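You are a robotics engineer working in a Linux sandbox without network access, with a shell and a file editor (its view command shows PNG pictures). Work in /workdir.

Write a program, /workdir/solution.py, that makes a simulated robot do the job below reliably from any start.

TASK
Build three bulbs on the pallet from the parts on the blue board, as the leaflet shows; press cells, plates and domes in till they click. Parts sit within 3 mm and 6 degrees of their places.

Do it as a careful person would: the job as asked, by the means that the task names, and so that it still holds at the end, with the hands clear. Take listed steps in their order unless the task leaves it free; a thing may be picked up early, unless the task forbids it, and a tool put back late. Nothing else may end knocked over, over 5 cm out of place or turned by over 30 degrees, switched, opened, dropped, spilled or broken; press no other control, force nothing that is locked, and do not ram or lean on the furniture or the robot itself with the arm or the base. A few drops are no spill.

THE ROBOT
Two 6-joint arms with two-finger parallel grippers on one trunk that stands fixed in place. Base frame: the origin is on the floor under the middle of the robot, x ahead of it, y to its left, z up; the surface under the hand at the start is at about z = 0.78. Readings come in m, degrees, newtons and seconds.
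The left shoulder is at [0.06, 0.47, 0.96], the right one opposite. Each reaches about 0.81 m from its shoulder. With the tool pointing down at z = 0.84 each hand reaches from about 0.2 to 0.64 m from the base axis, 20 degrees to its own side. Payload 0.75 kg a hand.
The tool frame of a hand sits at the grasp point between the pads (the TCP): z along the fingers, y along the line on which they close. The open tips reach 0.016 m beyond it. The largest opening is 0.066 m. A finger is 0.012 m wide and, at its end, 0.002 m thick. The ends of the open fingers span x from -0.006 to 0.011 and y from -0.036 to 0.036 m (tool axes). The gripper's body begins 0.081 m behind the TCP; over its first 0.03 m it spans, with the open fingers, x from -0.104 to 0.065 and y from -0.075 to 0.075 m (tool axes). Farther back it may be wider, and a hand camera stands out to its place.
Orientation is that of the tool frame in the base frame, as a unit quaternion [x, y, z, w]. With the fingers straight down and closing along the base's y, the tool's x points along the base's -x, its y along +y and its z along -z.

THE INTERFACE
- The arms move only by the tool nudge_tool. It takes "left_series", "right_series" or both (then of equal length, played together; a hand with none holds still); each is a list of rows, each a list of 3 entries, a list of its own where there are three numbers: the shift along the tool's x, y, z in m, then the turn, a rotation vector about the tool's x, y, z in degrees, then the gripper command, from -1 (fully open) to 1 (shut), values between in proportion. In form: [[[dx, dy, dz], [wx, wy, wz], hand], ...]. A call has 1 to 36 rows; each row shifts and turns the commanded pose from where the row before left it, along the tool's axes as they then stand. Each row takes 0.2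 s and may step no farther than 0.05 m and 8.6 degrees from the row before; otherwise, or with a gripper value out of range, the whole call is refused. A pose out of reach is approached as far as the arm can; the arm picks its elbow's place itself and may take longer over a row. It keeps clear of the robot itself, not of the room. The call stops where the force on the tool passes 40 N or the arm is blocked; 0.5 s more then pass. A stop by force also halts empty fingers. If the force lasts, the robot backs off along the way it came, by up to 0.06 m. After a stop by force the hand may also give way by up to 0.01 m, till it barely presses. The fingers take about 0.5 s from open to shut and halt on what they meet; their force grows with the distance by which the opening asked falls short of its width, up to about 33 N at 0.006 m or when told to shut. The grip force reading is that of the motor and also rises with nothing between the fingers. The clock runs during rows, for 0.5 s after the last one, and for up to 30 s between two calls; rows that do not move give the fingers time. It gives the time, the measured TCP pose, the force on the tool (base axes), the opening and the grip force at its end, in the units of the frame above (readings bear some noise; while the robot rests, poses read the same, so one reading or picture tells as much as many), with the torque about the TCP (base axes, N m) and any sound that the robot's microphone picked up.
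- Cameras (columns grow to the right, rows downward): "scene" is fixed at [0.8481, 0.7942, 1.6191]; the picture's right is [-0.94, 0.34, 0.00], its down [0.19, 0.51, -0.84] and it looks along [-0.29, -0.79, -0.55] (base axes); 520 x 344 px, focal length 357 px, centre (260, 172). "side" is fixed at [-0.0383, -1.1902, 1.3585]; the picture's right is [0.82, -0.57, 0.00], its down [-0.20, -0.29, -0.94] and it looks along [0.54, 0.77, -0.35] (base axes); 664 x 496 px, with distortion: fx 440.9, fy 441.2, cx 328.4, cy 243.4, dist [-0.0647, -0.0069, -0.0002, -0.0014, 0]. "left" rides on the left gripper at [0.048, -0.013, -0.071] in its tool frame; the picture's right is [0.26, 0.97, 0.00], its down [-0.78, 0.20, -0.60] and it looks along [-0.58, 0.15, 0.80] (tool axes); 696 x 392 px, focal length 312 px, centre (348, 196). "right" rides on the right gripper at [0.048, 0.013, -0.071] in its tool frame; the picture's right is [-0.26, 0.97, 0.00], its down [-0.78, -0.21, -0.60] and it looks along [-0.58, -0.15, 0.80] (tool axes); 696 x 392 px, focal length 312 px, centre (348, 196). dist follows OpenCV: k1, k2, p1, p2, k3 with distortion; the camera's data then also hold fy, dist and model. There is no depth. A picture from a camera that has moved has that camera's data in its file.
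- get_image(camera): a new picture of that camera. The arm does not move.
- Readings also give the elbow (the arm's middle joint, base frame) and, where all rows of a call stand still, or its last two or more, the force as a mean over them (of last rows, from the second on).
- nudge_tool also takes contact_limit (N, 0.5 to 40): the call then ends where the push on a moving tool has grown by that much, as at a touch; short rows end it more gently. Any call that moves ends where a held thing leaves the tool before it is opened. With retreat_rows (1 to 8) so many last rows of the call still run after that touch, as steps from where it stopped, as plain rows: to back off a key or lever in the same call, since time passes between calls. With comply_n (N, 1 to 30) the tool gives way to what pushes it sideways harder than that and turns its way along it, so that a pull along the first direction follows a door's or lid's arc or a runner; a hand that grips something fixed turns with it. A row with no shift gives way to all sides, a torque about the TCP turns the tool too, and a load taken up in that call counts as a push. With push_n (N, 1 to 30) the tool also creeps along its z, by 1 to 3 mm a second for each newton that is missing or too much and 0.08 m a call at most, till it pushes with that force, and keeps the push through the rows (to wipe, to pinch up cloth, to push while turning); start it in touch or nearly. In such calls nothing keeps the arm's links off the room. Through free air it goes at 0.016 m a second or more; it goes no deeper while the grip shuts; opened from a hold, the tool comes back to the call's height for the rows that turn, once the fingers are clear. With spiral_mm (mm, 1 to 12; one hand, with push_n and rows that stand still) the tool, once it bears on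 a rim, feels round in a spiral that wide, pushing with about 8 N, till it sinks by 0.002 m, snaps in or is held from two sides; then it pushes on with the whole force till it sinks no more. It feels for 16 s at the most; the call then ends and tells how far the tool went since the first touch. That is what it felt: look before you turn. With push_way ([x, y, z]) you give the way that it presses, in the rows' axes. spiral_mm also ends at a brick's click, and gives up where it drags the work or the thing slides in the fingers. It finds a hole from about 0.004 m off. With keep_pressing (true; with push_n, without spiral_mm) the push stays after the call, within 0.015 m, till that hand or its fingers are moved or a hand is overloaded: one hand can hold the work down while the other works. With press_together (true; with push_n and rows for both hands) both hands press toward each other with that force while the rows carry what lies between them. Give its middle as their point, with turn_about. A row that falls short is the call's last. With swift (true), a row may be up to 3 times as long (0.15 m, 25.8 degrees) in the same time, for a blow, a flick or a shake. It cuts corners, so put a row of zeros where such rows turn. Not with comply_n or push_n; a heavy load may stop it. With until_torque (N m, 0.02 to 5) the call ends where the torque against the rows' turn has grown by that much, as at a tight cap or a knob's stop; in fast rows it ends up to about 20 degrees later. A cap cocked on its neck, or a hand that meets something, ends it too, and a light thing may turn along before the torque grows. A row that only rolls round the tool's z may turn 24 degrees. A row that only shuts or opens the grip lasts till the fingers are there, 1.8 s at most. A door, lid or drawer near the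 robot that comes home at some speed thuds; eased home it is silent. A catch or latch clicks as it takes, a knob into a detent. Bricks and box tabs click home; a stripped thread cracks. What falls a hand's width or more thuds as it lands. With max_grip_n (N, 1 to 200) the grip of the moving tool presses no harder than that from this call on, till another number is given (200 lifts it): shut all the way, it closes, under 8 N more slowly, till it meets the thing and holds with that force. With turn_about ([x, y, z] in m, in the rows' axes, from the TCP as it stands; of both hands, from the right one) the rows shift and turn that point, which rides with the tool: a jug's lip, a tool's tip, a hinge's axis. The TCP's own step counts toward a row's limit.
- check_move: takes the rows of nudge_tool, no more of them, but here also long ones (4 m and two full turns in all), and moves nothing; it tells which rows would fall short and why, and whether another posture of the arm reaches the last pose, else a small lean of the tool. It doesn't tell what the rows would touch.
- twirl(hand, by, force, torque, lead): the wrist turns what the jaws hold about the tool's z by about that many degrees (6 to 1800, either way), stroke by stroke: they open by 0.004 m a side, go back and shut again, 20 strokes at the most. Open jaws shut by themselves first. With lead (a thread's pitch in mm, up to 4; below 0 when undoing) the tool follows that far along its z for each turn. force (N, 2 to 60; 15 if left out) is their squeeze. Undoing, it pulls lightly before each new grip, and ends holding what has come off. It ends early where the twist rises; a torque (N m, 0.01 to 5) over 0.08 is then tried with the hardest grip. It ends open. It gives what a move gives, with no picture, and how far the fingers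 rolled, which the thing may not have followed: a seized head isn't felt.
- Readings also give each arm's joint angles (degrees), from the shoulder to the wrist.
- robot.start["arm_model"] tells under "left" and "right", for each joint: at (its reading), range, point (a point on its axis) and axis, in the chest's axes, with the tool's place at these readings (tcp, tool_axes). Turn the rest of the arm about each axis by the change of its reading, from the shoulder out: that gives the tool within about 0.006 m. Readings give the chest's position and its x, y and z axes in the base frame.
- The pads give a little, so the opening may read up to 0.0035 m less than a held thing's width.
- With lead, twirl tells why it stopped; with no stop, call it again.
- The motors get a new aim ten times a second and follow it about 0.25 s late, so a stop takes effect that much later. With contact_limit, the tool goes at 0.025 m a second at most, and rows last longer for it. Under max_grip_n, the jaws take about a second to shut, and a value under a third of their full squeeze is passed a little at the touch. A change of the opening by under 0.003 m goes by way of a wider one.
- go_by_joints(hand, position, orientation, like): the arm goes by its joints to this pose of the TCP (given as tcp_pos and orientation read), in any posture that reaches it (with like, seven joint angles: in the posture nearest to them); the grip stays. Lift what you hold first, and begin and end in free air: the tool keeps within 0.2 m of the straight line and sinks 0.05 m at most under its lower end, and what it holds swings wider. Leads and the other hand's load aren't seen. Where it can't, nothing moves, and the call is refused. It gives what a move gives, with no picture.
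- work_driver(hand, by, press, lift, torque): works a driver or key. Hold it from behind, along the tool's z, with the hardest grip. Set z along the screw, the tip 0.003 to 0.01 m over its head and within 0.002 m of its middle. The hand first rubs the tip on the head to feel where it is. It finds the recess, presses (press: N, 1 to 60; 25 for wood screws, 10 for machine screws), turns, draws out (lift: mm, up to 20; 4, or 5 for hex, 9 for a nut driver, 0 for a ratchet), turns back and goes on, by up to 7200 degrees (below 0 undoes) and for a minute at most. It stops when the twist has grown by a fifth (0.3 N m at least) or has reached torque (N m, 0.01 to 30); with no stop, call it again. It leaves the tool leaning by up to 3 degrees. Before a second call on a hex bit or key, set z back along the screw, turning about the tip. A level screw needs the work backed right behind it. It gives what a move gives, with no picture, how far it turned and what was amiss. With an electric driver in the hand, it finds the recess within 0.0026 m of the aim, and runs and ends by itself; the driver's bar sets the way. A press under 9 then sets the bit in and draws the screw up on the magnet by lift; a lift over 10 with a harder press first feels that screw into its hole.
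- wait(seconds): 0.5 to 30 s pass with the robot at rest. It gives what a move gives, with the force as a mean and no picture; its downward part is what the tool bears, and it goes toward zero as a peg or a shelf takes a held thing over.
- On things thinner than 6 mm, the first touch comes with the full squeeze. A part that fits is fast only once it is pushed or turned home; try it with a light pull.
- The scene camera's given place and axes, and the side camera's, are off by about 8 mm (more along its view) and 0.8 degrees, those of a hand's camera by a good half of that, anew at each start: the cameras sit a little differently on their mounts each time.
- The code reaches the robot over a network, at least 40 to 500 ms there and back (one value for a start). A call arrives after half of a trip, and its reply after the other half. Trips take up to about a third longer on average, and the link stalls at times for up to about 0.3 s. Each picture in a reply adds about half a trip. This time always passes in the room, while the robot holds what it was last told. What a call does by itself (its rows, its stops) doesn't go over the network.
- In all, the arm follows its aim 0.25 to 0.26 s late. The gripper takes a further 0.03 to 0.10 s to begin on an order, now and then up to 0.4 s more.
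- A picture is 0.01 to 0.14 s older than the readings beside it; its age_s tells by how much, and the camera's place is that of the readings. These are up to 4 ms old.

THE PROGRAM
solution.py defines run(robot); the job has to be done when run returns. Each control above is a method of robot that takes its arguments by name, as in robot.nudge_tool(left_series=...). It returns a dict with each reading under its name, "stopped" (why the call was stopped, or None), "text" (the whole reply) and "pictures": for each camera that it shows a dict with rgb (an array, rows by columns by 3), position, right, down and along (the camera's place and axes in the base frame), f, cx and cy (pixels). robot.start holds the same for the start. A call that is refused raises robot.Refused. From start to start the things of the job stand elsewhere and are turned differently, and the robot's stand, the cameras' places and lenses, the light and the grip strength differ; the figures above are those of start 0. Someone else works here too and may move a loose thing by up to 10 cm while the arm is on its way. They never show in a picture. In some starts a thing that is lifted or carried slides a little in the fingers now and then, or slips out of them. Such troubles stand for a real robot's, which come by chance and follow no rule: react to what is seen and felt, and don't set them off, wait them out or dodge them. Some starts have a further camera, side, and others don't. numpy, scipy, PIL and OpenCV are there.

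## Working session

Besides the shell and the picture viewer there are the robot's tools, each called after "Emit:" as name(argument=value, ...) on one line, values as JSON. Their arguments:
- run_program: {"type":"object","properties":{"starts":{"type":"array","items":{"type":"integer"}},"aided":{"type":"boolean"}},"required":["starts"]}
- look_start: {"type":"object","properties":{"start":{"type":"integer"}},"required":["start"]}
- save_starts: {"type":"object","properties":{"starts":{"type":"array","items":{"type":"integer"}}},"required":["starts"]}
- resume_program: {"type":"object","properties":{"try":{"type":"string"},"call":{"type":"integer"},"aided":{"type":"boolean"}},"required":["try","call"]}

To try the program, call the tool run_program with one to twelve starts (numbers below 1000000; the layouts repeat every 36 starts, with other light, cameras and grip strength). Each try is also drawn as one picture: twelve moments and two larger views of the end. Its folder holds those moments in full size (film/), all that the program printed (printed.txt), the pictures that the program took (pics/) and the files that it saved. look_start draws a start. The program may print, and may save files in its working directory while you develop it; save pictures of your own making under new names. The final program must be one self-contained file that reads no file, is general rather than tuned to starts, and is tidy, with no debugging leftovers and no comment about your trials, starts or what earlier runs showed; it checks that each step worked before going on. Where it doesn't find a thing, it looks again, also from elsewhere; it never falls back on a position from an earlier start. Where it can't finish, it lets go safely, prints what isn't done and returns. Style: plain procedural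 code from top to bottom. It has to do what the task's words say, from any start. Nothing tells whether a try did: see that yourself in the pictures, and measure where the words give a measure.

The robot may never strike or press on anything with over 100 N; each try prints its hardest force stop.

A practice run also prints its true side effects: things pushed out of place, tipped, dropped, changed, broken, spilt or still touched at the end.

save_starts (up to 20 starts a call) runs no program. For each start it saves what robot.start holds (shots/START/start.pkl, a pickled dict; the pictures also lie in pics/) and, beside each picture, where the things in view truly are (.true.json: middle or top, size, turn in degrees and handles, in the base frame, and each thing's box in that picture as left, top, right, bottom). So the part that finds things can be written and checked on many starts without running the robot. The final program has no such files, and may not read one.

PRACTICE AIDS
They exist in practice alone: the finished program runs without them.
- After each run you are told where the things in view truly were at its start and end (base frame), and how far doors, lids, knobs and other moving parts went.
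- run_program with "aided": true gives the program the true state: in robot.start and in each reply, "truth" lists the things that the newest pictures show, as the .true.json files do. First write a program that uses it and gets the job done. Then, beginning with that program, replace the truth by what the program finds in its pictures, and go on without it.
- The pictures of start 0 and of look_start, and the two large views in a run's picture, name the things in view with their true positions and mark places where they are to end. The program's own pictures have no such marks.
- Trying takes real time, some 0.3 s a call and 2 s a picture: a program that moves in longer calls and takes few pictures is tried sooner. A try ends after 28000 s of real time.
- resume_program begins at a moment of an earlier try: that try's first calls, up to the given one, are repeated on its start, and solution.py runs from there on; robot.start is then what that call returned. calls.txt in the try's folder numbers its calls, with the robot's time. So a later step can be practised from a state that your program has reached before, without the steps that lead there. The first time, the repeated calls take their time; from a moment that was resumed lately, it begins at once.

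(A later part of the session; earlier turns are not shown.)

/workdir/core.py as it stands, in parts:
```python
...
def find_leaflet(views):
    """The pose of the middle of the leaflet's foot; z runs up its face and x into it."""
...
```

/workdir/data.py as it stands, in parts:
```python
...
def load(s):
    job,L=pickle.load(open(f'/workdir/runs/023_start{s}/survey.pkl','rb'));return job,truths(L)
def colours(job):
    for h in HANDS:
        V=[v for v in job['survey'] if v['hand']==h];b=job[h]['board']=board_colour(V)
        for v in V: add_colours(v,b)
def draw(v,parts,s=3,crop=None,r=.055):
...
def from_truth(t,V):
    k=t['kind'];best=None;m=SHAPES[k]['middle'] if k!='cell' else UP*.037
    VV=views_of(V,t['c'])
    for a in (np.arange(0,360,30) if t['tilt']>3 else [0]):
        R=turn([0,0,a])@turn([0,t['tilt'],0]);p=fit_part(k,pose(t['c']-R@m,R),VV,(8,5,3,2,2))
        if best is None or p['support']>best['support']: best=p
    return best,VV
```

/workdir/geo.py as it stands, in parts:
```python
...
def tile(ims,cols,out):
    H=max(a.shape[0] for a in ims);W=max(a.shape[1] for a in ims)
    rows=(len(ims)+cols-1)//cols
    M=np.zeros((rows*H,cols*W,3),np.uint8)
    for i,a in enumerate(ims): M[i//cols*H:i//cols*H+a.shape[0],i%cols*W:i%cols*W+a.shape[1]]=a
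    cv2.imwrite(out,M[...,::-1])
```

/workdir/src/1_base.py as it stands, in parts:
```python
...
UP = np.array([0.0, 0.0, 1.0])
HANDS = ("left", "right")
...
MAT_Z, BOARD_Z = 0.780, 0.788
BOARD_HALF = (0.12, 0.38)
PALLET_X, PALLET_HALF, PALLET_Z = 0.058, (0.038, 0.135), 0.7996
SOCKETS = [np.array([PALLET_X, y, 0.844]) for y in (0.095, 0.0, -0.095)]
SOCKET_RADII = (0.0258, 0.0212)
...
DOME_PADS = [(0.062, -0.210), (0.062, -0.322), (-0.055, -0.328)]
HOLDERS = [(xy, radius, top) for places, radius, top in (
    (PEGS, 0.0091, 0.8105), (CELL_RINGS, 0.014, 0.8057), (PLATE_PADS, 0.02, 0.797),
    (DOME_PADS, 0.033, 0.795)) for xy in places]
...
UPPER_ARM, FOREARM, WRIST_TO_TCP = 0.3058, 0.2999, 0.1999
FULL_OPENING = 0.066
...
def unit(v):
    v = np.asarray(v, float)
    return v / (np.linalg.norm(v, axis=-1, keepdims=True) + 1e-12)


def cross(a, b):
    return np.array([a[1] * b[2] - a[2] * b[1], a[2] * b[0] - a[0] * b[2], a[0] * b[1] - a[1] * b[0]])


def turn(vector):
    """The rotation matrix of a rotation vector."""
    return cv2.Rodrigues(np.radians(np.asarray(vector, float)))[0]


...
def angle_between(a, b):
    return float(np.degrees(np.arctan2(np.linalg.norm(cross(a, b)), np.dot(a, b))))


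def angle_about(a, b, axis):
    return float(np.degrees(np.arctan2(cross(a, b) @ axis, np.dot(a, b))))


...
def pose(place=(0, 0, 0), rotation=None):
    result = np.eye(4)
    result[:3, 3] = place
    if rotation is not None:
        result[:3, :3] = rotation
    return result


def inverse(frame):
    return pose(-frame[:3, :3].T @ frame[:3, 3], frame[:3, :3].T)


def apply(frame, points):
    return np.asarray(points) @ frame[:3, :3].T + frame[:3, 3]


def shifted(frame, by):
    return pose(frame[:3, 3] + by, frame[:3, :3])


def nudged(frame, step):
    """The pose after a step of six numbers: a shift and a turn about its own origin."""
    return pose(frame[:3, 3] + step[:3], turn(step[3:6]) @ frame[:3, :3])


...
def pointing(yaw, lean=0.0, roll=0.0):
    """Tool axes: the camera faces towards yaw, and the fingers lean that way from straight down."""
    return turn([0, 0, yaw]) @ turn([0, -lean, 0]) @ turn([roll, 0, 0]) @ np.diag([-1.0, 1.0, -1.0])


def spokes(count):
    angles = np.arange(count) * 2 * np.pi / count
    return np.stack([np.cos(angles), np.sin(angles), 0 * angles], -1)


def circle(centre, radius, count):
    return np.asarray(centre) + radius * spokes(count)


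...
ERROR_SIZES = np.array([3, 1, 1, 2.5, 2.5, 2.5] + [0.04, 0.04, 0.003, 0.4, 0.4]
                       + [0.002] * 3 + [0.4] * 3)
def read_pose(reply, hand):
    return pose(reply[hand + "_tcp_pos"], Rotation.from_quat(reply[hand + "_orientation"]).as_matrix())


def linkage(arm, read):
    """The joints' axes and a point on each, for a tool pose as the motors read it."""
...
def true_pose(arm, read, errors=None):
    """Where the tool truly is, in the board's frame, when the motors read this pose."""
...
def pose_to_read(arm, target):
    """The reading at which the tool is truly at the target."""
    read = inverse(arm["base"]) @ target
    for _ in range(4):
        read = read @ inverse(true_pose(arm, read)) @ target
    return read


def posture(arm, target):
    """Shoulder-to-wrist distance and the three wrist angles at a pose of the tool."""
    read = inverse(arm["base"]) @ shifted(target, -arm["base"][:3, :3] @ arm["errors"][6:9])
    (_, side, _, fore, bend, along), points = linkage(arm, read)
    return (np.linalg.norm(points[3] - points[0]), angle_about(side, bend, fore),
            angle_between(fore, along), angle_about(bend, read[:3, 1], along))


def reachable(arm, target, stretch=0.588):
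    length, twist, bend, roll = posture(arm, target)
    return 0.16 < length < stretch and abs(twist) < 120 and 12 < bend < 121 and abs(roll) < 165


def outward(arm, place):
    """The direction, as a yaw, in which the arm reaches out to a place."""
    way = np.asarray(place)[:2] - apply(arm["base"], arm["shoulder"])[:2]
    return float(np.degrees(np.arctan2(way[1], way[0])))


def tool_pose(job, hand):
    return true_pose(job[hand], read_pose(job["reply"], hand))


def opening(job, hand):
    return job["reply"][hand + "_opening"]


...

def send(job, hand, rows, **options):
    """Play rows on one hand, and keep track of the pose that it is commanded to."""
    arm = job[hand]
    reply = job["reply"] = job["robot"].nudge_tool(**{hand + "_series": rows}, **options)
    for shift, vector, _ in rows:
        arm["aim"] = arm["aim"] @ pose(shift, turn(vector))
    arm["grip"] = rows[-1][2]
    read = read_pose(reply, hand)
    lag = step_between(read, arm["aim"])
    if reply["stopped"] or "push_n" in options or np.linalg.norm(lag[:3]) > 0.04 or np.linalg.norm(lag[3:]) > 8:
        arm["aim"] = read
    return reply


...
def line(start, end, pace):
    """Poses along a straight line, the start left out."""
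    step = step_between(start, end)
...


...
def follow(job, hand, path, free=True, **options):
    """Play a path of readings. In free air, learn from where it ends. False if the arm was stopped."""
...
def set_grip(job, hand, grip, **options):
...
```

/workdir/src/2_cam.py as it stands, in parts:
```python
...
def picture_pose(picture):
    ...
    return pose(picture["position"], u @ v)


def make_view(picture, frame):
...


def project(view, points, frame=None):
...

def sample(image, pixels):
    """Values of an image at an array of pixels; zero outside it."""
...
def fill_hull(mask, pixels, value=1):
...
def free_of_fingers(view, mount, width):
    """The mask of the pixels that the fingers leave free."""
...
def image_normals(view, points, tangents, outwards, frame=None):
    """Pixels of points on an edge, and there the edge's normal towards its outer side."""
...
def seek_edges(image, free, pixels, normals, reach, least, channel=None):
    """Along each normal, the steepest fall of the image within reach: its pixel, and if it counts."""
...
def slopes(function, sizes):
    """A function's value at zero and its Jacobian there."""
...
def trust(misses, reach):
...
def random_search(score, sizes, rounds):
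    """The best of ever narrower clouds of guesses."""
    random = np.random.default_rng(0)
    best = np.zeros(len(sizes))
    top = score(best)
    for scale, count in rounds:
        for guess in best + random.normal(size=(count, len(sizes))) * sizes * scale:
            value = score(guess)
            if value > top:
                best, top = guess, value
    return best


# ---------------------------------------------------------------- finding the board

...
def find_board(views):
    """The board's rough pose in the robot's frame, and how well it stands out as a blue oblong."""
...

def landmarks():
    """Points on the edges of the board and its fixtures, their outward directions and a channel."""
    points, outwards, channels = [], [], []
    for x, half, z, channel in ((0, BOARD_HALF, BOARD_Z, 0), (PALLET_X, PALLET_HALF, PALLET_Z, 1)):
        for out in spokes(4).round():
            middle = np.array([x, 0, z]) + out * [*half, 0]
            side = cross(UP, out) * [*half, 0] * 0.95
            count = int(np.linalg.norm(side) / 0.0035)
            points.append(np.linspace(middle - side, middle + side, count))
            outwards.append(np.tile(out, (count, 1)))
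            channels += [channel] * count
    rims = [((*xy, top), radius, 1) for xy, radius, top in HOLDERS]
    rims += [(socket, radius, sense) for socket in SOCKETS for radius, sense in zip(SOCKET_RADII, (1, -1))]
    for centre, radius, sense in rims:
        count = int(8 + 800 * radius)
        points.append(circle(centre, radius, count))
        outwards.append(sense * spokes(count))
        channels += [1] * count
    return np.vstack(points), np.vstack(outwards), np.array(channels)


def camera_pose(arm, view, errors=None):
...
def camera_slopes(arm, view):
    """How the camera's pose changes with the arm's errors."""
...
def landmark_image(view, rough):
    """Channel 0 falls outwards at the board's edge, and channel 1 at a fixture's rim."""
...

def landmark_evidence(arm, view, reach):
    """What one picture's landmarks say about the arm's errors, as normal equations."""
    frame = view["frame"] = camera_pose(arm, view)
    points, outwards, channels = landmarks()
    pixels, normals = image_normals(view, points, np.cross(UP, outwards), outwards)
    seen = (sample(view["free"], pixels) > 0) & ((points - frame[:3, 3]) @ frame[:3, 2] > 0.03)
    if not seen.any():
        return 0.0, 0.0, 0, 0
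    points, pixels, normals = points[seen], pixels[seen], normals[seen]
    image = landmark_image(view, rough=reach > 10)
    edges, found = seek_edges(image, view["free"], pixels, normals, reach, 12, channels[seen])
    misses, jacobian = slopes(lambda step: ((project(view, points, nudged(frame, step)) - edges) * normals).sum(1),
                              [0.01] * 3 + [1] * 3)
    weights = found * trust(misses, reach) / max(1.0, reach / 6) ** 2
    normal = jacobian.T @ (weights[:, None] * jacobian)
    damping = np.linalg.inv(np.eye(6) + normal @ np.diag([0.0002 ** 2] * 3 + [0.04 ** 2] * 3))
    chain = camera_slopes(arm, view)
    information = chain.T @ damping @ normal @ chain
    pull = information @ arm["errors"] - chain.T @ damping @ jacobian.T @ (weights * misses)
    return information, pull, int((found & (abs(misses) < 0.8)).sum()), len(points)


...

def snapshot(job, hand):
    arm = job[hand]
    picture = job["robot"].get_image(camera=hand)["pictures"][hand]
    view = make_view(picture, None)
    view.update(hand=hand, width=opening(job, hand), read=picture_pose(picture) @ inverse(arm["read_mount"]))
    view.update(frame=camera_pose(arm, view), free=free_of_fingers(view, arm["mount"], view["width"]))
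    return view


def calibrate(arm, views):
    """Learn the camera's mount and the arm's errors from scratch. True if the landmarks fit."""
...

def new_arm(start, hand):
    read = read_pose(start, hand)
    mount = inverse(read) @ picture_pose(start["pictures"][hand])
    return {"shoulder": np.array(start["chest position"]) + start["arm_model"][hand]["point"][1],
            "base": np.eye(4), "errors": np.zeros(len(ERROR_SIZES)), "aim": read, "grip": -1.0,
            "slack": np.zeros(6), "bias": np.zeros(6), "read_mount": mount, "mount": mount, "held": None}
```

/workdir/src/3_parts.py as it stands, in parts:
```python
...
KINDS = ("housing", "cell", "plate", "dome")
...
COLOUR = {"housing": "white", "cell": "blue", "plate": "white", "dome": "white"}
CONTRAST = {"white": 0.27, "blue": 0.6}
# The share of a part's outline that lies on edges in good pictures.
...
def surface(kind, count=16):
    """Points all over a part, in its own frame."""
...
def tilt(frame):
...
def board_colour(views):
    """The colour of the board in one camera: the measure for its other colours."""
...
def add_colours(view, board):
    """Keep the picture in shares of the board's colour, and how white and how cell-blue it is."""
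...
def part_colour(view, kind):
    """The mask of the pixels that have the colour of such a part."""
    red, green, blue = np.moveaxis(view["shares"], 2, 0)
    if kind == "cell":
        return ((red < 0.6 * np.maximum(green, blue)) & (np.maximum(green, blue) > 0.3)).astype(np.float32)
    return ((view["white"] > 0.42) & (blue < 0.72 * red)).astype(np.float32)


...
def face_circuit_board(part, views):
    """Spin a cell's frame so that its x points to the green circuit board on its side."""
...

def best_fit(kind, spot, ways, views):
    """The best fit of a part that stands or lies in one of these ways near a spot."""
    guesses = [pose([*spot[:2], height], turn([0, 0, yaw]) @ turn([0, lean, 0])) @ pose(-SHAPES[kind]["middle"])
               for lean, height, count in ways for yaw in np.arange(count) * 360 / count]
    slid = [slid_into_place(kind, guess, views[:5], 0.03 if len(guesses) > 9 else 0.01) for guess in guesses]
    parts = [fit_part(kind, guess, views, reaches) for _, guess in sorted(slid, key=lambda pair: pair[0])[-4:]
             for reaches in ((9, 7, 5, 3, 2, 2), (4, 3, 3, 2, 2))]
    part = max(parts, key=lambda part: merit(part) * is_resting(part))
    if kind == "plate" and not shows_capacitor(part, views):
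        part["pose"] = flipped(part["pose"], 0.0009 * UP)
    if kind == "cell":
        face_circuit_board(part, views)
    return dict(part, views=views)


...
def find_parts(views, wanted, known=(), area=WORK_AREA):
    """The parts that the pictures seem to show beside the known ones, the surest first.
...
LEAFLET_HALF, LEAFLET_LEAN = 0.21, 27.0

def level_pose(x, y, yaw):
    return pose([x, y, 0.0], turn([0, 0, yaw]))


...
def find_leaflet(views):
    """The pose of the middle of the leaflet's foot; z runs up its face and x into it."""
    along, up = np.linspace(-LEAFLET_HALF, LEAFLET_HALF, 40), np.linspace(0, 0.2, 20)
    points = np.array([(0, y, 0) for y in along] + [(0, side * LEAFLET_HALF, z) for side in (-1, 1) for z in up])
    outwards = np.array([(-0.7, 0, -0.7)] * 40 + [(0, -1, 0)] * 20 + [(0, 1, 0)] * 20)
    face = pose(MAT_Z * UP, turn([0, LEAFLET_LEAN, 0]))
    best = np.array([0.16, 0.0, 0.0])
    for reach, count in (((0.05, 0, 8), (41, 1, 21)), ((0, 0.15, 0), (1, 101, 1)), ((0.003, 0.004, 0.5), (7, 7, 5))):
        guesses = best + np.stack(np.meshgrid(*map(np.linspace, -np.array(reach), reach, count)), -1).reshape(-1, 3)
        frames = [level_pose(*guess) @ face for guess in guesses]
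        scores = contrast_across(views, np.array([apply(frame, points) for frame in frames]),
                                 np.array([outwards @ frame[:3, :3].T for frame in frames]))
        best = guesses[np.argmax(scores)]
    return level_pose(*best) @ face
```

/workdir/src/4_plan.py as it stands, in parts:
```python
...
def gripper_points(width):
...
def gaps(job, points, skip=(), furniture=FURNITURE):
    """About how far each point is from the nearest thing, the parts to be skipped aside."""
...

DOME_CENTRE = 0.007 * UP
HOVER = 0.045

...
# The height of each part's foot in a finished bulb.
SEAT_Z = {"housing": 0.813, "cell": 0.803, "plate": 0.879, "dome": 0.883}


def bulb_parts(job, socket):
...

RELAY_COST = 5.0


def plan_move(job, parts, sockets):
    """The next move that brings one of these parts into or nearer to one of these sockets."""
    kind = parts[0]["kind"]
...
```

View /workdir/start0/pics/000_scene.png

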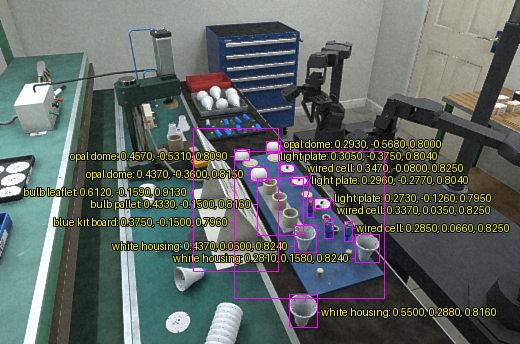

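```bash
cd /workdir && export OMP_NUM_THREADS=1 OPENBLAS_NUM_THREADS=1; cat tab.py; python tab.py 0 36 | cut -c1-260 | head -80
```

```text
import json,glob,sys,pickle
def truth(s):
    out=[]
    for f in sorted(glob.glob(f'shots/{s}/pics/*.true.json')):
        for t in json.load(open(f))['things']:
            if not any(t['name']==o['name'] and t['centre']==o['centre'] for o in out): out.append(t)
    return out
if __name__=='__main__':
  for s in range(int(sys.argv[1]),int(sys.argv[2])):
    T=truth(s)
    st=pickle.load(open(f'shots/{s}/start.pkl','rb'))
    print('==',s,list(st['pictures']), st['left_tcp_pos'],st['right_tcp_pos'],st['chest position'])
    for n in ['bulb pallet','blue kit board','bulb leaflet','white housing','wired cell','light plate','opal dome']:
        print('  ',n[-7:],' | '.join('%.3f %.3f %.3f y%d t%d'%(*t['centre'],t['yaw'],t['tilt']) for t in T if t['name']==n))
    o=[t['name'] for t in T if t['name'] not in ['bulb pallet','blue kit board','bulb leaflet','white housing','wired cell','light plate','opal dome']]
    if o: print(o)
== 0 ['scene', 'right', 'left', 'side'] [0.2623, 0.1241, 1.0754] [0.3085, -0.1743, 1.096] [0.0002, 0.0001, 0.96]
    pallet 0.433 -0.150 0.816 y-90 t0
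   t board 0.375 -0.150 0.796 y-90 t0
   leaflet 0.612 -0.159 0.913 y-91 t0
   housing 0.437 0.060 0.824 y-90 t0 | 0.550 0.288 0.816 y-24 t0 | 0.281 0.158 0.824 y-33 t0
   ed cell 0.337 0.035 0.825 y-16 t0 | 0.285 0.066 0.825 y-5 t0 | 0.347 -0.080 0.825 y59 t0
   t plate 0.273 -0.126 0.795 y72 t0 | 0.296 -0.277 0.804 y16 t0 | 0.305 -0.375 0.804 y50 t0
   al dome 0.437 -0.360 0.815 y-90 t0 | 0.457 -0.531 0.809 y-35 t19 | 0.293 -0.568 0.800 y93 t0
== 1 ['scene', 'right', 'left', 'side'] [0.3664, 0.2012, 1.0426] [0.2777, -0.0787, 1.0664] [0.0, -0.0001, 0.96]
    pallet 0.433 -0.050 0.816 y-90 t0
   t board 0.375 -0.050 0.796 y-90 t0
   leaflet 0.622 -0.061 0.913 y-90 t0
   housing 0.437 0.160 0.824 y-90 t0 | 0.525 0.233 0.805 y-48 t66 | 0.331 0.205 0.824 y3 t0
   ed cell 0.353 0.108 0.825 y-97 t0 | 0.336 -0.005 0.825 y19 t0 | 0.244 0.110 0.817 y88 t0
   t plate 0.322 -0.070 0.804 y-167 t17 | 0.320 -0.238 0.801 y132 t11 | 0.300 -0.336 0.801 y-95 t12
   al dome 0.437 -0.260 0.815 y-90 t0 | 0.420 -0.470 0.800 y-98 t0 | 0.296 -0.435 0.808 y-70 t17
== 2 ['scene', 'right', 'left', 'side'] [0.3503, 0.2289, 1.042] [0.328, -0.1294, 1.0442] [0.0002, -0.0002, 0.9599]
    pallet 0.433 -0.150 0.816 y-90 t0
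   t board 0.375 -0.150 0.796 y-90 t0
   leaflet 0.621 -0.118 0.913 y-90 t0
   housing 0.437 0.060 0.824 y-90 t0 | 0.436 0.272 0.802 y-11 t73 | 0.320 0.135 0.824 y-10 t0
   ed cell 0.266 0.217 0.825 y118 t0 | 0.261 -0.062 0.825 y-160 t0 | 0.424 0.135 0.825 y173 t0
   t plate 0.354 0.035 0.795 y179 t0 | 0.305 -0.280 0.804 y-20 t0 | 0.400 -0.327 0.801 y-92 t11
   al dome 0.419 -0.572 0.800 y-124 t0 | 0.409 -0.419 0.813 y36 t9 | 0.278 -0.525 0.807 y-152 t15
['empty housing']
== 3 ['scene', 'right', 'left', 'side'] [0.3071, 0.1768, 1.0917] [0.3349, -0.1104, 1.0088] [0.0001, 0.0, 0.9601]
    pallet 0.433 -0.050 0.816 y-90 t0
   t board 0.375 -0.050 0.796 y-90 t0
   leaflet 0.625 -0.050 0.913 y-90 t0
   housing 0.437 0.160 0.824 y-90 t0 | 0.486 0.254 0.824 y-104 t0 | 0.366 0.325 0.824 y-90 t0
   ed cell 0.335 -0.002 0.825 y-170 t0 | 0.273 0.142 0.825 y64 t0 | 0.525 -0.204 0.813 y-153 t44
   t plate 0.264 0.028 0.795 y-30 t0 | 0.305 -0.180 0.804 y-20 t0 | 0.264 -0.280 0.799 y-87 t16
   al dome 0.437 -0.260 0.815 y-90 t0 | 0.497 -0.422 0.805 y-171 t10 | 0.323 -0.445 0.806 y142 t11
['green press button']
== 4 ['scene', 'right', 'left', 'side'] [0.2816, 0.066, 1.0438] [0.3053, -0.1789, 1.074] [-0.0002, 0.0001, 0.96]
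    pallet 0.433 -0.150 0.816 y-90 t0
   t board 0.375 -0.150 0.796 y-90 t0
   leaflet 0.625 -0.150 0.913 y-90 t0
   housing 0.347 -0.046 0.810 y130 t73 | 0.458 0.275 0.802 y157 t73 | 0.293 0.195 0.824 y-35 t0
   ed cell 0.347 0.085 0.825 y-115 t0 | 0.527 -0.173 0.813 y91 t42 | 0.297 0.084 0.825 y-138 t0
   t plate 0.271 -0.185 0.801 y-94 t16 | 0.305 -0.280 0.804 y-20 t0 | 0.363 -0.567 0.787 y-139 t0
   al dome 0.437 -0.360 0.815 y-90 t0 | 0.348 -0.378 0.813 y-59 t9 | 0.530 -0.496 0.800 y-162 t0
== 5 ['scene', 'right', 'left', 'side'] [0.3295, 0.1278, 1.0088] [0.2746, -0.0899, 1.058] [-0.0001, -0.0001, 0.9601]
    pallet 0.433 -0.100 0.816 y-90 t0
   t board 0.375 -0.100 0.796 y-90 t0
   leaflet 0.619 -0.049 0.913 y-92 t0
   housing 0.466 0.105 0.824 y92 t0 | 0.530 0.296 0.802 y100 t73 | 0.364 0.316 0.803 y8 t73
   ed cell 0.345 0.007 0.825 y-145 t0 | 0.350 0.099 0.825 y-153 t0 | 0.245 -0.022 0.817 y19 t0
   t plate 0.277 -0.135 0.802 y39 t16 | 0.352 -0.303 0.795 y36 t0 | 0.449 -0.309 0.805 y48 t0
   al dome 0.507 -0.483 0.804 y51 t8 | 0.321 -0.513 0.802 y-10 t5 | 0.320 -0.428 0.815 y-90 t0
== 6 ['scene', 'right', 'left', 'side'] [0.289, 0.2055, 1.1165] [0.3409, -0.0883, 1.0079] [-0.0002, 0.0, 0.9601]
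    pallet 0.433 -0.150 0.816 y-90 t0
   t board 0.375 -0.150 0.796 y-90 t0
   leaflet 0.625 -0.151 0.913 y-90 t0
   housing 0.467 0.035 0.824 y173 t0 | 0.509 0.229 0.816 y135 t0 | 0.290 0.117 0.824 y114 t0
   ed cell 0.349 0.240 0.817 y-109 t0 | 0.548 0.097 0.790 y-24 t93 | 0.369 0.134 0.825 y121 t0
   t plate 0.281 -0.160 0.801 y76 t12 | 0.305 -0.280 0.804 y-20 t0 | 0.516 -0.427 0.792 y93 t9
   al dome 0.370 -0.370 0.808 y-80 t0 | 0.358 -0.548 0.805 y-177 t10 | 0.265 -0.393 0.812 y1 t16
== 7 ['scene', 'right', 'left', 'side'] [0.3222, 0.1459, 1.0095] [0.2743, -0.0922, 1.0606] [-0.0001, -0.0, 0.9598]
    pallet 0.533 -0.100 0.816 y-90 t0
   t board 0.475 -0.100 0.796 y-90 t0
   leaflet 
   housing 0.451 0.140 0.824 y-2 t0 | 0.645 0.277 0.816 y57 t0 | 0.420 0.266 0.824 y-47 t0
   ed cell 0.434 0.078 0.825 y3 t0 | 0.382 0.120 0.825 y-94 t0 | 0.332 -0.234 0.817 y-7 t0
   t plate 0.431 -0.080 0.795 y-84 t0 | 0.417 -0.217 0.804 y2 t0 | 0.435 -0.313 0.802 y-4 t13
   al dome 0.573 -0.375 0.812 y20 t7 | 0.455 -0.528 0.800 y176 t0 | 0.420 -0.428 0.815 y-90 t0
== 8 ['scene', 'right', 'left', 'side'] [0.3097, 0.1722, 1.0939] [0.2781, -0.0765, 1.0649] [0.0, 0.0, 0.9599]
    pallet 0.533 -0.050 0.816 y-90 t0
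   t board 0.475 -0.050 0.796 y-90 t0
   leaflet 
   housing 0.537 0.160 0.824 y-90 t0 | 0.566 0.325 0.824 y109 t0 | 0.384 0.235 0.824 y-130 t0
   ed cell 0.442 0.123 0.825 y101 t0 | 0.459 0.019 0.825 y-60 t0 | 0.341 0.062 0.817 y-124 t0
   t plate 0.358 -0.025 0.795 y2 t0 | 0.475 -0.404 0.799 y-40 t7 | 0.630 -0.384 0.787 y-22 t0
   al dome 0.537 -0.260 0.815 y-90 t0 | 0.451 -0.302 0.812 y14 t8 | 0.357 -0.421 0.805 y89 t10
== 9 ['scene', 'right', 'left', 'side'] [0.3401, 0.0942, 1.0084] [0.3247, -0.1387, 1.0311] [0.0001, -0.0001, 0.9598]
    pallet 0.433 -0.150 0.816 y-90 t0
   t board 0.375 -0.150 0.796 y-90 t0
   leaflet 0.614 -0.162 0.913 y-91 t0
   housing 0.437 0.060 0.824 y-90 t0 | 0.431 0.205 0.824 y-62 t0 | 0.320 0.135 0.824 y-10 t0
   ed cell 0.280 -0.122 0.825 y175 t0 | 0.243 0.148 0.817 y-109 t0 | 0.263 -0.022 0.825 y-27 t0
```

```bash
cd /workdir && export OMP_NUM_THREADS=1 OPENBLAS_NUM_THREADS=1; cat > t.py <<'E'
from data import *
ims=[]
for s in (39,40,63,42,62,65):
    job,T=load(s);colours(job);V=job['survey']
    L=find_leaflet(V)
    for t in T:
        if t['kind']=='cell' and t['tilt']>20:
            p,VV=from_truth(t,V)
            print(s,'foot',p['pose'][:3,3],'axis',p['pose'][:3,2],'tilt',t['tilt'],'leaflet',L[:3,3],'base',job['left']['base'][:3,3])
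            ims+=[draw(v,[p],crop=t['c'],r=.09) for v in VV[:2]]
cv2.imwrite('v/a.png',geo.tile(ims,4)[...,::-1]) if hasattr(geo,'tile') else 0
E
grep -n "def tile" -A8 geo.py; python t.py
```

```text
30:def tile(ims,cols,out):
31-    H=max(a.shape[0] for a in ims);W=max(a.shape[1] for a in ims)
32-    rows=(len(ims)+cols-1)//cols
33-    M=np.zeros((rows*H,cols*W,3),np.uint8)
34-    for i,a in enumerate(ims): M[i//cols*H:i//cols*H+a.shape[0],i%cols*W:i%cols*W+a.shape[1]]=a
35-    cv2.imwrite(out,M[...,::-1])
39 foot [ 0.1254 -0.1532  0.7875] axis [ 0.6898 -0.007   0.724 ] tilt 44 leaflet [ 0.1565 -0.0013  0.78  ] base [-0.375  0.025  0.   ]
40 foot [ 0.1287 -0.0294  0.7872] axis [0.649  0.1581 0.7442] tilt 42 leaflet [ 0.1565 -0.0013  0.78  ] base [-0.3651  0.1478  0.    ]
63 foot [0.1259 0.0458 0.7876] axis [0.6685 0.0048 0.7437] tilt 44 leaflet [0.1565 0.     0.78  ] base [-0.475  0.17   0.   ]
42 foot [0.1865 0.2801 0.7939] axis [-0.3885 -0.919  -0.0664] tilt 93 leaflet [ 0.155  -0.0013  0.78  ] base [-0.3849  0.1535  0.    ]
62 foot [-0.0552  0.4013  0.79  ] axis [-0.1568  0.9876  0.0041] tilt 93 leaflet [0.156 0.    0.78 ] base [-0.3756  0.1332  0.    ]
65 foot [0.0294 0.3878 0.7943] axis [0.0321 0.9994 0.011 ] tilt 83 leaflet [0.1565 0.     0.78  ] base [-0.4647  0.1613  0.    ]Traceback (most recent call last):
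  File "/workdir/t.py", line 11, in <module>
    cv2.imwrite('v/a.png',geo.tile(ims,4)[...,::-1]) if hasattr(geo,'tile') else 0
                          ~~~~~~~~^^^^^^^
TypeError: tile() missing 1 required positional argument: 'out'
```

```bash
cd /workdir && export OMP_NUM_THREADS=1 OPENBLAS_NUM_THREADS=1; sed -i "s#^cv2.imwrite.*#geo.tile(ims,4,'v/a.png')#" t.py; python t.py >/dev/null
```

```text
(no output)
```

View /workdir/v/a.png

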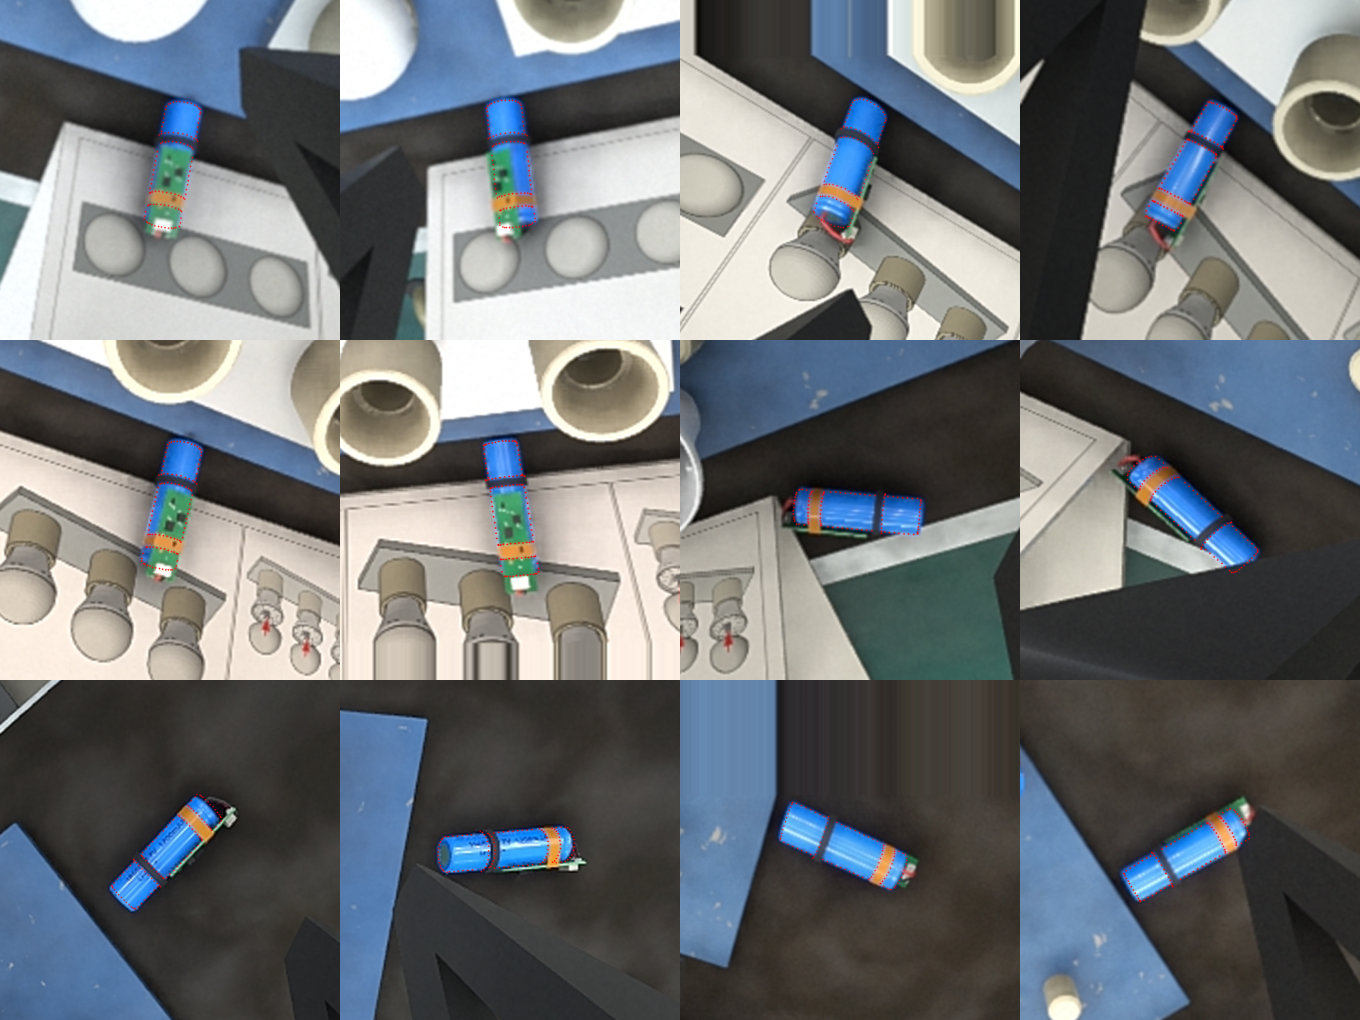

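```bash
cd /workdir && grep -h "heard" runs/0{18,19,21,22}_*/printed.txt | head -8; grep -i -h "hear\|sound" runs/022_*/calls.txt | head -3; python - <<'E'
import pickle
st=pickle.load(open('shots/0/start.pkl','rb'))
print(st.keys()); print(st['arm_model']['left']['range'])
E
cat build.sh; python -c "
import json;print(json.load(open('shots/0/pics/000_scene.true.json'))['things'][3])"
```

```text
   call 177 nudge_tool {'push_n': 20} stopped: None {'heard': 'snap'}
heard: snap
   call 184 nudge_tool {} stopped: None {'heard': 'pop'}
   call 141 nudge_tool {'push_n': 6} stopped: None {'heard': 'snap'}
   call 176 nudge_tool {} stopped: None {'heard': 'snap'}
   call 181 nudge_tool {'push_n': 4} stopped: None {'heard': 'snap'}
   call 224 nudge_tool {'push_n': 3} stopped: None {'heard': 'snap'}
dict_keys(['stopped', 'text', 't', 'left_tcp_pos', 'left_orientation', 'left_ft_force', 'left_torque', 'left_opening', 'left_finger_force', 'left_joint angles', 'left_elbow', 'right_tcp_pos', 'right_orientation', 'right_ft_force', 'right_torque', 'right_opening', 'right_finger_force', 'right_joint angles', 'right_elbow', 'chest position', 'chest axes', 'pictures', 'arm_model'])
[[-175.0, 175.0], [-104.0, 70.0], [0.0, 0.0], [2.0, 178.0], [-175.0, 175.0], [-105.0, 126.0], [-175.0, 175.0]]
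#!/bin/sh
cd /workdir; python3 - <<'P'
import glob
open('core.py','w').write('\n\n\n'.join(open(f).read().strip('\n') for f in sorted(glob.glob('src/*.py')))+'\n')
P
{'name': 'wired cell', 'centre': [0.337, 0.035, 0.825], 'size': [0.025, 0.022, 0.074], 'yaw': -16.0, 'tilt': 0, 'foot_top_z': [0.788, 0.861], 'box': [324, 218, 333, 238]}
```

```bash
cd /workdir && python - <<'E'
import re
p='src/1_base.py';s=open(p).read()
s=s.replace('''def posture(arm, target):
    """Shoulder-to-wrist distance and the three wrist angles at a pose of the tool."""
    read = inverse(arm["base"]) @ shifted(target, -arm["base"][:3, :3] @ arm["errors"][6:9])
    (_, side, _, fore, bend, along), points = linkage(arm, read)
    return (np.linalg.norm(points[3] - points[0]), angle_about(side, bend, fore),
            angle_between(fore, along), angle_about(bend, read[:3, 1], along))
''','''def wrist_state(arm, read):
    """The wrist's place from the shoulder, and its twist, bend and roll."""
    (_, side, _, fore, bend, along), points = linkage(arm, read)
    return np.r_[points[3] - points[0], angle_about(side, bend, fore), angle_between(fore, along),
                 angle_about(bend, read[:3, 1], along)]


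def tool_axes(arm, state):
    """The tool's axes, as the motors read them, in a state of the wrist."""
    (_, side, _, fore, _, _), _ = linkage(arm, pose(arm["shoulder"] + state[:3] + WRIST_TO_TCP * UP))
    bend = turn(fore * state[3]) @ side
    along = turn(bend * state[4]) @ fore
    across = turn(along * state[5]) @ bend
    return np.c_[cross(across, along), across, along]


def posture(arm, target):
    """Shoulder-to-wrist distance and the three wrist angles at a pose of the tool."""
    state = wrist_state(arm, inverse(arm["base"]) @ shifted(target, -arm["base"][:3, :3] @ arm["errors"][6:9]))
    return np.linalg.norm(state[:3]), *state[3:]
''')
s=s.replace('''def send(job, hand, rows, **options):
    """Play rows on one hand, and keep track of the pose that it is commanded to."""
    arm = job[hand]
    reply = job["reply"] = job["robot"].nudge_tool(**{hand + "_series": rows}, **options)
''','''def listen(job, reply):
    """Keep count of the clicks: a snap is a part going home, a pop is one coming loose again."""
    heard = str(reply.get("heard"))
    job["clicks"] += heard.count("snap") - heard.count("pop")
    return reply


def send(job, hand, rows, **options):
    """Play rows on one hand, and keep track of the pose that it is commanded to."""
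    arm = job[hand]
    reply = job["reply"] = listen(job, job["robot"].nudge_tool(**{hand + "_series": rows}, **options))
''')
open(p,'w').write(s)

p='src/2_cam.py';s=open(p).read()
s=s.replace('''def landmarks():
    """Points on the edges of the board and its fixtures, their outward directions and a channel."""
    points, outwards, channels = [], [], []
    for x, half, z, channel in ((0, BOARD_HALF, BOARD_Z, 0), (PALLET_X, PALLET_HALF, PALLET_Z, 1)):
        for out in spokes(4).round():
            middle = np.array([x, 0, z]) + out * [*half, 0]
            side = cross(UP, out) * [*half, 0] * 0.95
            count = int(np.linalg.norm(side) / 0.0035)
            points.append(np.linspace(middle - side, middle + side, count))
            outwards.append(np.tile(out, (count, 1)))
            channels += [channel] * count
    rims = [((*xy, top), radius, 1) for xy, radius, top in HOLDERS]
    rims += [(socket, radius, sense) for socket in SOCKETS for radius, sense in zip(SOCKET_RADII, (1, -1))]
    for centre, radius, sense in rims:
        count = int(8 + 800 * radius)
        points.append(circle(centre, radius, count))
        outwards.append(sense * spokes(count))
        channels += [1] * count
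    return np.vstack(points), np.vstack(outwards), np.array(channels)
''','''def oblong_edge(centre, half, channel):
    """Landmarks round an oblong: rows of a point, its outward direction and the channel that shows it."""
    rows = []
    for out in spokes(4).round():
        side = cross(UP, out) * [*half, 0] * 0.95
        shares = np.linspace(-1, 1, int(np.linalg.norm(side) / 0.0035))
        rows += [np.r_[centre + out * [*half, 0] + share * side, out, channel] for share in shares]
    return rows


def round_edge(centre, radius, sense):
    return [np.r_[centre + radius * out, sense * out, 1] for out in spokes(int(8 + 800 * radius))]


BOARD_MARKS = np.vstack([oblong_edge(BOARD_Z * UP, BOARD_HALF, 0)]
                        + [round_edge((*xy, top), radius, 1) for xy, radius, top in HOLDERS])
PALLET_MARKS = np.vstack([oblong_edge((PALLET_X, 0, PALLET_Z), PALLET_HALF, 1)]
                         + [round_edge(socket, radius, sense) for socket in SOCKETS
                            for radius, sense in zip(SOCKET_RADII, (1, -1))])


def pallet_marks(pallet):
    return np.c_[apply(pallet, PALLET_MARKS[:, :3]), PALLET_MARKS[:, 3:6] @ pallet[:3, :3].T, PALLET_MARKS[:, 6]]
''')
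old=s[s.index('def landmark_evidence'):s.index('def snapshot')]
new='''def landmark_misses(view, marks, reach):
    """For each landmark in a picture: by how many pixels it misses an edge, whether there is one,
    and how the miss grows as the camera shifts and turns."""
    frame, clear = view["frame"], view.get("clear", view["free"])
    pixels, normals = image_normals(view, marks[:, :3], np.cross(UP, marks[:, 3:6]), marks[:, 3:6])
    seen = (sample(clear, pixels) > 0) & ((marks[:, :3] - frame[:3, 3]) @ frame[:3, 2] > 0.03)
    if not seen.any():
        return np.zeros(0), np.zeros(0, bool), np.zeros((0, 6))
    marks, pixels, normals = marks[seen], pixels[seen], normals[seen]
    image = landmark_image(view, rough=reach > 10)
    edges, found = seek_edges(image, clear, pixels, normals, reach, 12, marks[:, 6].astype(int))
    misses, jacobian = slopes(
        lambda step: ((project(view, marks[:, :3], nudged(frame, step)) - edges) * normals).sum(1), [0.01] * 3 + [1] * 3)
    return misses, found, jacobian


def landmark_evidence(arm, view, marks, reach):
    """What one picture's landmarks say about the arm's errors, as normal equations."""
    view["frame"] = camera_pose(arm, view)
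    misses, found, jacobian = landmark_misses(view, marks, reach)
    weights = found * trust(misses, reach) / max(1.0, reach / 6) ** 2
    normal = jacobian.T @ (weights[:, None] * jacobian)
    damping = np.linalg.inv(np.eye(6) + normal @ np.diag([0.0002 ** 2] * 3 + [0.04 ** 2] * 3))
    chain = camera_slopes(arm, view)
    information = chain.T @ damping @ normal @ chain
    pull = information @ arm["errors"] - chain.T @ damping @ jacobian.T @ (weights * misses)
    return information, pull, int((found & (abs(misses) < 0.8)).sum()), len(misses)


def learn_errors(arm, views, marks, reaches):
    """Fold the landmarks of these pictures into the arm's errors. Gives how many fit, of how many."""
    known = arm["information"] @ arm["errors"]
    for reach in reaches:
        information, pull, fitting, seen = [sum(column) for column in
                                            zip(*[landmark_evidence(arm, view, marks, reach) for view in views])]
        arm["errors"] = np.linalg.solve(arm["information"] + information, known + pull)
    arm["information"] = arm["information"] + information
    for view in views:
        view["frame"] = camera_pose(arm, view)
    return fitting, seen


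def allow_drift(arm, shift, yaw):
    """Allow for the board having shifted and turned by about so much."""
    doubt = np.zeros(len(ERROR_SIZES))
    doubt[[0, 6, 7]] = yaw, shift, shift
    arm["information"] = np.linalg.inv(np.linalg.inv(arm["information"]) + np.diag(doubt ** 2))


'''
s=s.replace(old,new)
s=s.replace('''    picture = job["robot"].get_image(camera=hand)["pictures"][hand]''','''    picture = listen(job, job["robot"].get_image(camera=hand))["pictures"][hand]''')
old=s[s.index('    random = np.random.default_rng(0)\n    for attempt'):s.index('def new_arm')]
new='''    random = np.random.default_rng(0)
    marks = np.r_[BOARD_MARKS, PALLET_MARKS]
    for attempt in range(12):
        arm.update(information=np.diag(1 / ERROR_SIZES ** 2),
                   errors=0.6 * min(attempt, 1) * random.normal(size=len(ERROR_SIZES)) * ERROR_SIZES)
        fitting, seen = learn_errors(arm, views, marks, (110, 80, 60, 40, 25, 15, 8, 6, 4, 3, 2, 2))
        if fitting > 0.5 * seen:
            return True
    return False


'''
s=s.replace(old,new)
open(p,'w').write(s)
E
cat > src/5_go.py <<'E'
# ---------------------------------------------------------------- getting about

def within_reach(arm, read):
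    """A reading itself, or else the same drawn in towards the shoulder."""
    span = wrist_state(arm, read)[:3]
    most = np.sqrt(0.597 ** 2 - span[2] ** 2)
    return shifted(read, unit(span * [1, 1, 0]) * min(most - np.hypot(*span[:2]), 0))


def crossing(arm, start, end):
    """Readings on the straight way between two, with the wrist's joints turning evenly."""
    first, last = wrist_state(arm, start), wrist_state(arm, end)
    count = int(max(np.linalg.norm(end[:3, 3] - start[:3, 3]) / 0.035, np.linalg.norm(last[3:] - first[3:]) / 7)) + 2
    return [within_reach(arm, pose(place, tool_axes(arm, state)))
            for place, state in zip(np.linspace(start[:3, 3], end[:3, 3], count), np.linspace(first, last, count))]


def carried_points(job, hand):
    """Points on the gripper and on what it holds, in the tool's frame."""
    held = job[hand]["held"]
    load = apply(held["pose"], surface(held["kind"], 8)) if held else np.zeros((0, 3))
    return np.r_[gripper_points(max(opening(job, hand), (1 - job[hand]["grip"]) * FULL_OPENING / 2)), load]


def travel(job, hand, target):
    """Rise, cross over as low as is safe and come down to the target. False if the arm was stopped."""
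    arm = job[hand]
    ends = read_pose(job["reply"], hand), pose_to_read(arm, target)
    points, options = carried_points(job, hand), []
    for height in np.arange(min(end[2, 3] for end in ends), 1.12, 0.015):
        path = crossing(arm, *[shifted(end, UP * max(height - end[2, 3], 0)) for end in ends])
        gap = gaps(job, np.array([apply(true_pose(arm, read), points) for read in path])).min()
        options.append((min(gap, 0.022) - 0.02 * height, path))
        if gap > 0.022:
            break
    path = max(options, key=lambda option: option[0])[1]
    return follow(job, hand, line(ends[0], path[0], 0.025) + path + path[-1:] + line(path[-1], ends[1], 0.018))


def park(job, hand):
    arm = job[hand]
    place = apply(arm["base"], arm["shoulder"] + [0.22, 0, 0.12])
    if np.linalg.norm(tool_pose(job, hand)[:3, 3] - place) > 0.04:
        travel(job, hand, pose(place, pointing(outward(arm, place))))


def make_way_for(job, hand):
    park(job, HANDS[1 - HANDS.index(hand)])


# ---------------------------------------------------------------- looking

def viewing_pose(arm, target, distance, slant, yaw):
    """The tool's pose that shows the target just above the fingertips, seen at this slant."""
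    axes = pointing(yaw, slant - 20)
    return pose(target - distance * pointing(yaw, slant)[:, 2] - axes @ arm["read_mount"][:3, 3], axes)


def survey_poses(job, hand, sense):
    """Poses from which a hand overlooks its share of the work area; with the other sense, different ones."""
    arm, poses = job[hand], []
    for k, y in enumerate((-0.4, -0.2, 0.0, 0.2, 0.4)):
        rows = [(-0.12, 0, (0, 10, 20), 15), (-0.03, 0.04, (12, 22, 32), -20), (0.09, 0, (22, 32, 40), 20)]
        for x, aside, slants, swing in rows[::(-1) ** k]:
            target = np.array([x, y + sense * aside, BOARD_Z])
            yaw = 0.6 * outward(arm, target) + sense * swing * (-1) ** k
            options = [viewing_pose(arm, target, 0.35 / np.cos(np.radians(slant)), slant, yaw) for slant in slants]
            poses += [option for option in options if reachable(arm, option)][:1]
    return poses[::-1][:9] if hand == "left" else poses[:11]


def clear_of(view, parts):
    """The mask of the pixels that neither the fingers nor these parts hide."""
    hidden = np.zeros_like(view["free"])
    for part in parts:
        points = apply(part["pose"], surface(part["kind"]))
        if ((points - view["frame"][:3, 3]) @ view["frame"][:3, 2]).min() > 0.005:
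            fill_hull(hidden, project(view, points))
    return view["free"] * (1 - cv2.dilate(hidden, np.ones((7, 7), np.uint8)))


def in_world(view, arm, held):
    return dict(held, pose=view["frame"] @ inverse(arm["mount"]) @ held["pose"])


def look(job, hand):
    """Take a picture with a hand's camera, and learn from the landmarks in it."""
    arm = job[hand]
    view = snapshot(job, hand)
    view["clear"] = clear_of(view, job["parts"] + ([in_world(view, arm, arm["held"])] if arm["held"] else []))
    allow_drift(arm, 0.0003, 0.03)
    view["fit"] = learn_errors(arm, [view], np.r_[BOARD_MARKS, pallet_marks(job["pallet"])], (6, 4, 2))
    add_colours(view, arm["board"])
    return view


def seated(job, kind=None):
    return [part for part in job["parts"] if "socket" in part and kind in (None, part["kind"])]


def loose(job, kind):
    return [part for part in job["parts"] if "socket" not in part and part["kind"] == kind]


def take_stock(job, views):
    """Replace all that is known of the loose parts by what these pictures show."""
    wanted = {kind: 3 - len(seated(job, kind)) for kind in KINDS}
    found = find_parts(views, wanted, seated(job))
    job["parts"] = seated(job) + [part for kind in KINDS
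                                  for part in [part for part in found if part["kind"] == kind][:wanted[kind]]]


def survey(job):
    """Look over the whole work area anew, from other places than the last time."""
    job["sense"] = -job["sense"]
    views = []
    for hand in HANDS:
        make_way_for(job, hand)
        set_grip(job, hand, -1.0)
        for target in survey_poses(job, hand, job["sense"]):
            travel(job, hand, target)
            views.append(look(job, hand))
    take_stock(job, views)


def set_up(robot):
    """Find the board, overlook it with both hands, calibrate them on it and find what is on it."""
    start = robot.start
    job = {"robot": robot, "reply": start, "clicks": 0, "sense": 1, "parts": [], "pallet": np.eye(4),
           "leaflet": leaflet_pose(0.15, 0, 0)}
    views = [make_view(start["pictures"]["scene"], picture_pose(start["pictures"]["scene"]))]
    for hand in HANDS:
        job[hand] = new_arm(start, hand)
        view = make_view(start["pictures"][hand], picture_pose(start["pictures"][hand]))
        views.append(dict(view, free=free_of_fingers(view, job[hand]["mount"], opening(job, hand))))
    board, _ = find_board(views)
    for hand in HANDS:
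        job[hand]["base"] = inverse(board)
    overview = []
    for hand in HANDS:
        make_way_for(job, hand)
        views = []
        for target in survey_poses(job, hand, job["sense"]):
            travel(job, hand, target)
            views.append(snapshot(job, hand))
        set_grip(job, hand, 0.0)
        views.append(snapshot(job, hand))
        set_grip(job, hand, -1.0)
        calibrate(job[hand], views)
        job[hand]["board"] = board_colour(views)
        for view in views:
            add_colours(view, job[hand]["board"])
        overview += views
    job["leaflet"] = find_leaflet(overview)
    take_stock(job, overview)
    return job
E
python - <<'E'
p='/workdir/src/3_parts.py';s=open(p).read()
s=s.replace('''def level_pose(x, y, yaw):
    return pose([x, y, 0.0], turn([0, 0, yaw]))
''','''def leaflet_pose(x, y, yaw):
    """The pose of the middle of the leaflet's foot; z runs up its face and x into it."""
    return pose([x, y, MAT_Z], turn([0, 0, yaw]) @ turn([0, LEAFLET_LEAN, 0]))
''')
s=s.replace('''    """The pose of the middle of the leaflet's foot; z runs up its face and x into it."""
    along, up''','''    along, up''')
s=s.replace('''    face = pose(MAT_Z * UP, turn([0, LEAFLET_LEAN, 0]))
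''','').replace('level_pose(*guess) @ face','leaflet_pose(*guess)').replace('level_pose(*best) @ face','leaflet_pose(*best)')
s=s.replace('''    if kind == "cell":
        face_circuit_board(part, views)
    return dict(part, views=views)
''','''    if kind == "cell":
        face_circuit_board(part, views)
    return level_on_pad(dict(part, views=views))
''')
s=s.replace('''def best_fit(''','''def level_on_pad(part):
    """A dome's rim is hard to tell from the pad under it; squarely on its pad, it is level."""
    centre = apply(part["pose"], DOME_CENTRE)
    if part["kind"] == "dome" and tilt(part["pose"]) < 30 and np.hypot(*(DOME_PADS - centre[:2]).T).min() < 0.012:
        part["pose"] = pose(centre - DOME_CENTRE)
    return part


def best_fit(''')
s=s.replace('''CONTRAST = {''','''DOME_CENTRE = 0.007 * UP
CONTRAST = {''')
open(p,'w').write(s)
p='/workdir/src/4_plan.py';s=open(p).read()
s=s.replace("DOME_CENTRE = 0.007 * UP\n","").replace("\n\nRELAY_COST = 5.0\n\n","\n")
s=s.replace('''"dome": 0.883}
''','''"dome": 0.883}
RELAY_COST = 5.0
''')
open(p,'w').write(s)
E
```

```text
(no output)
```

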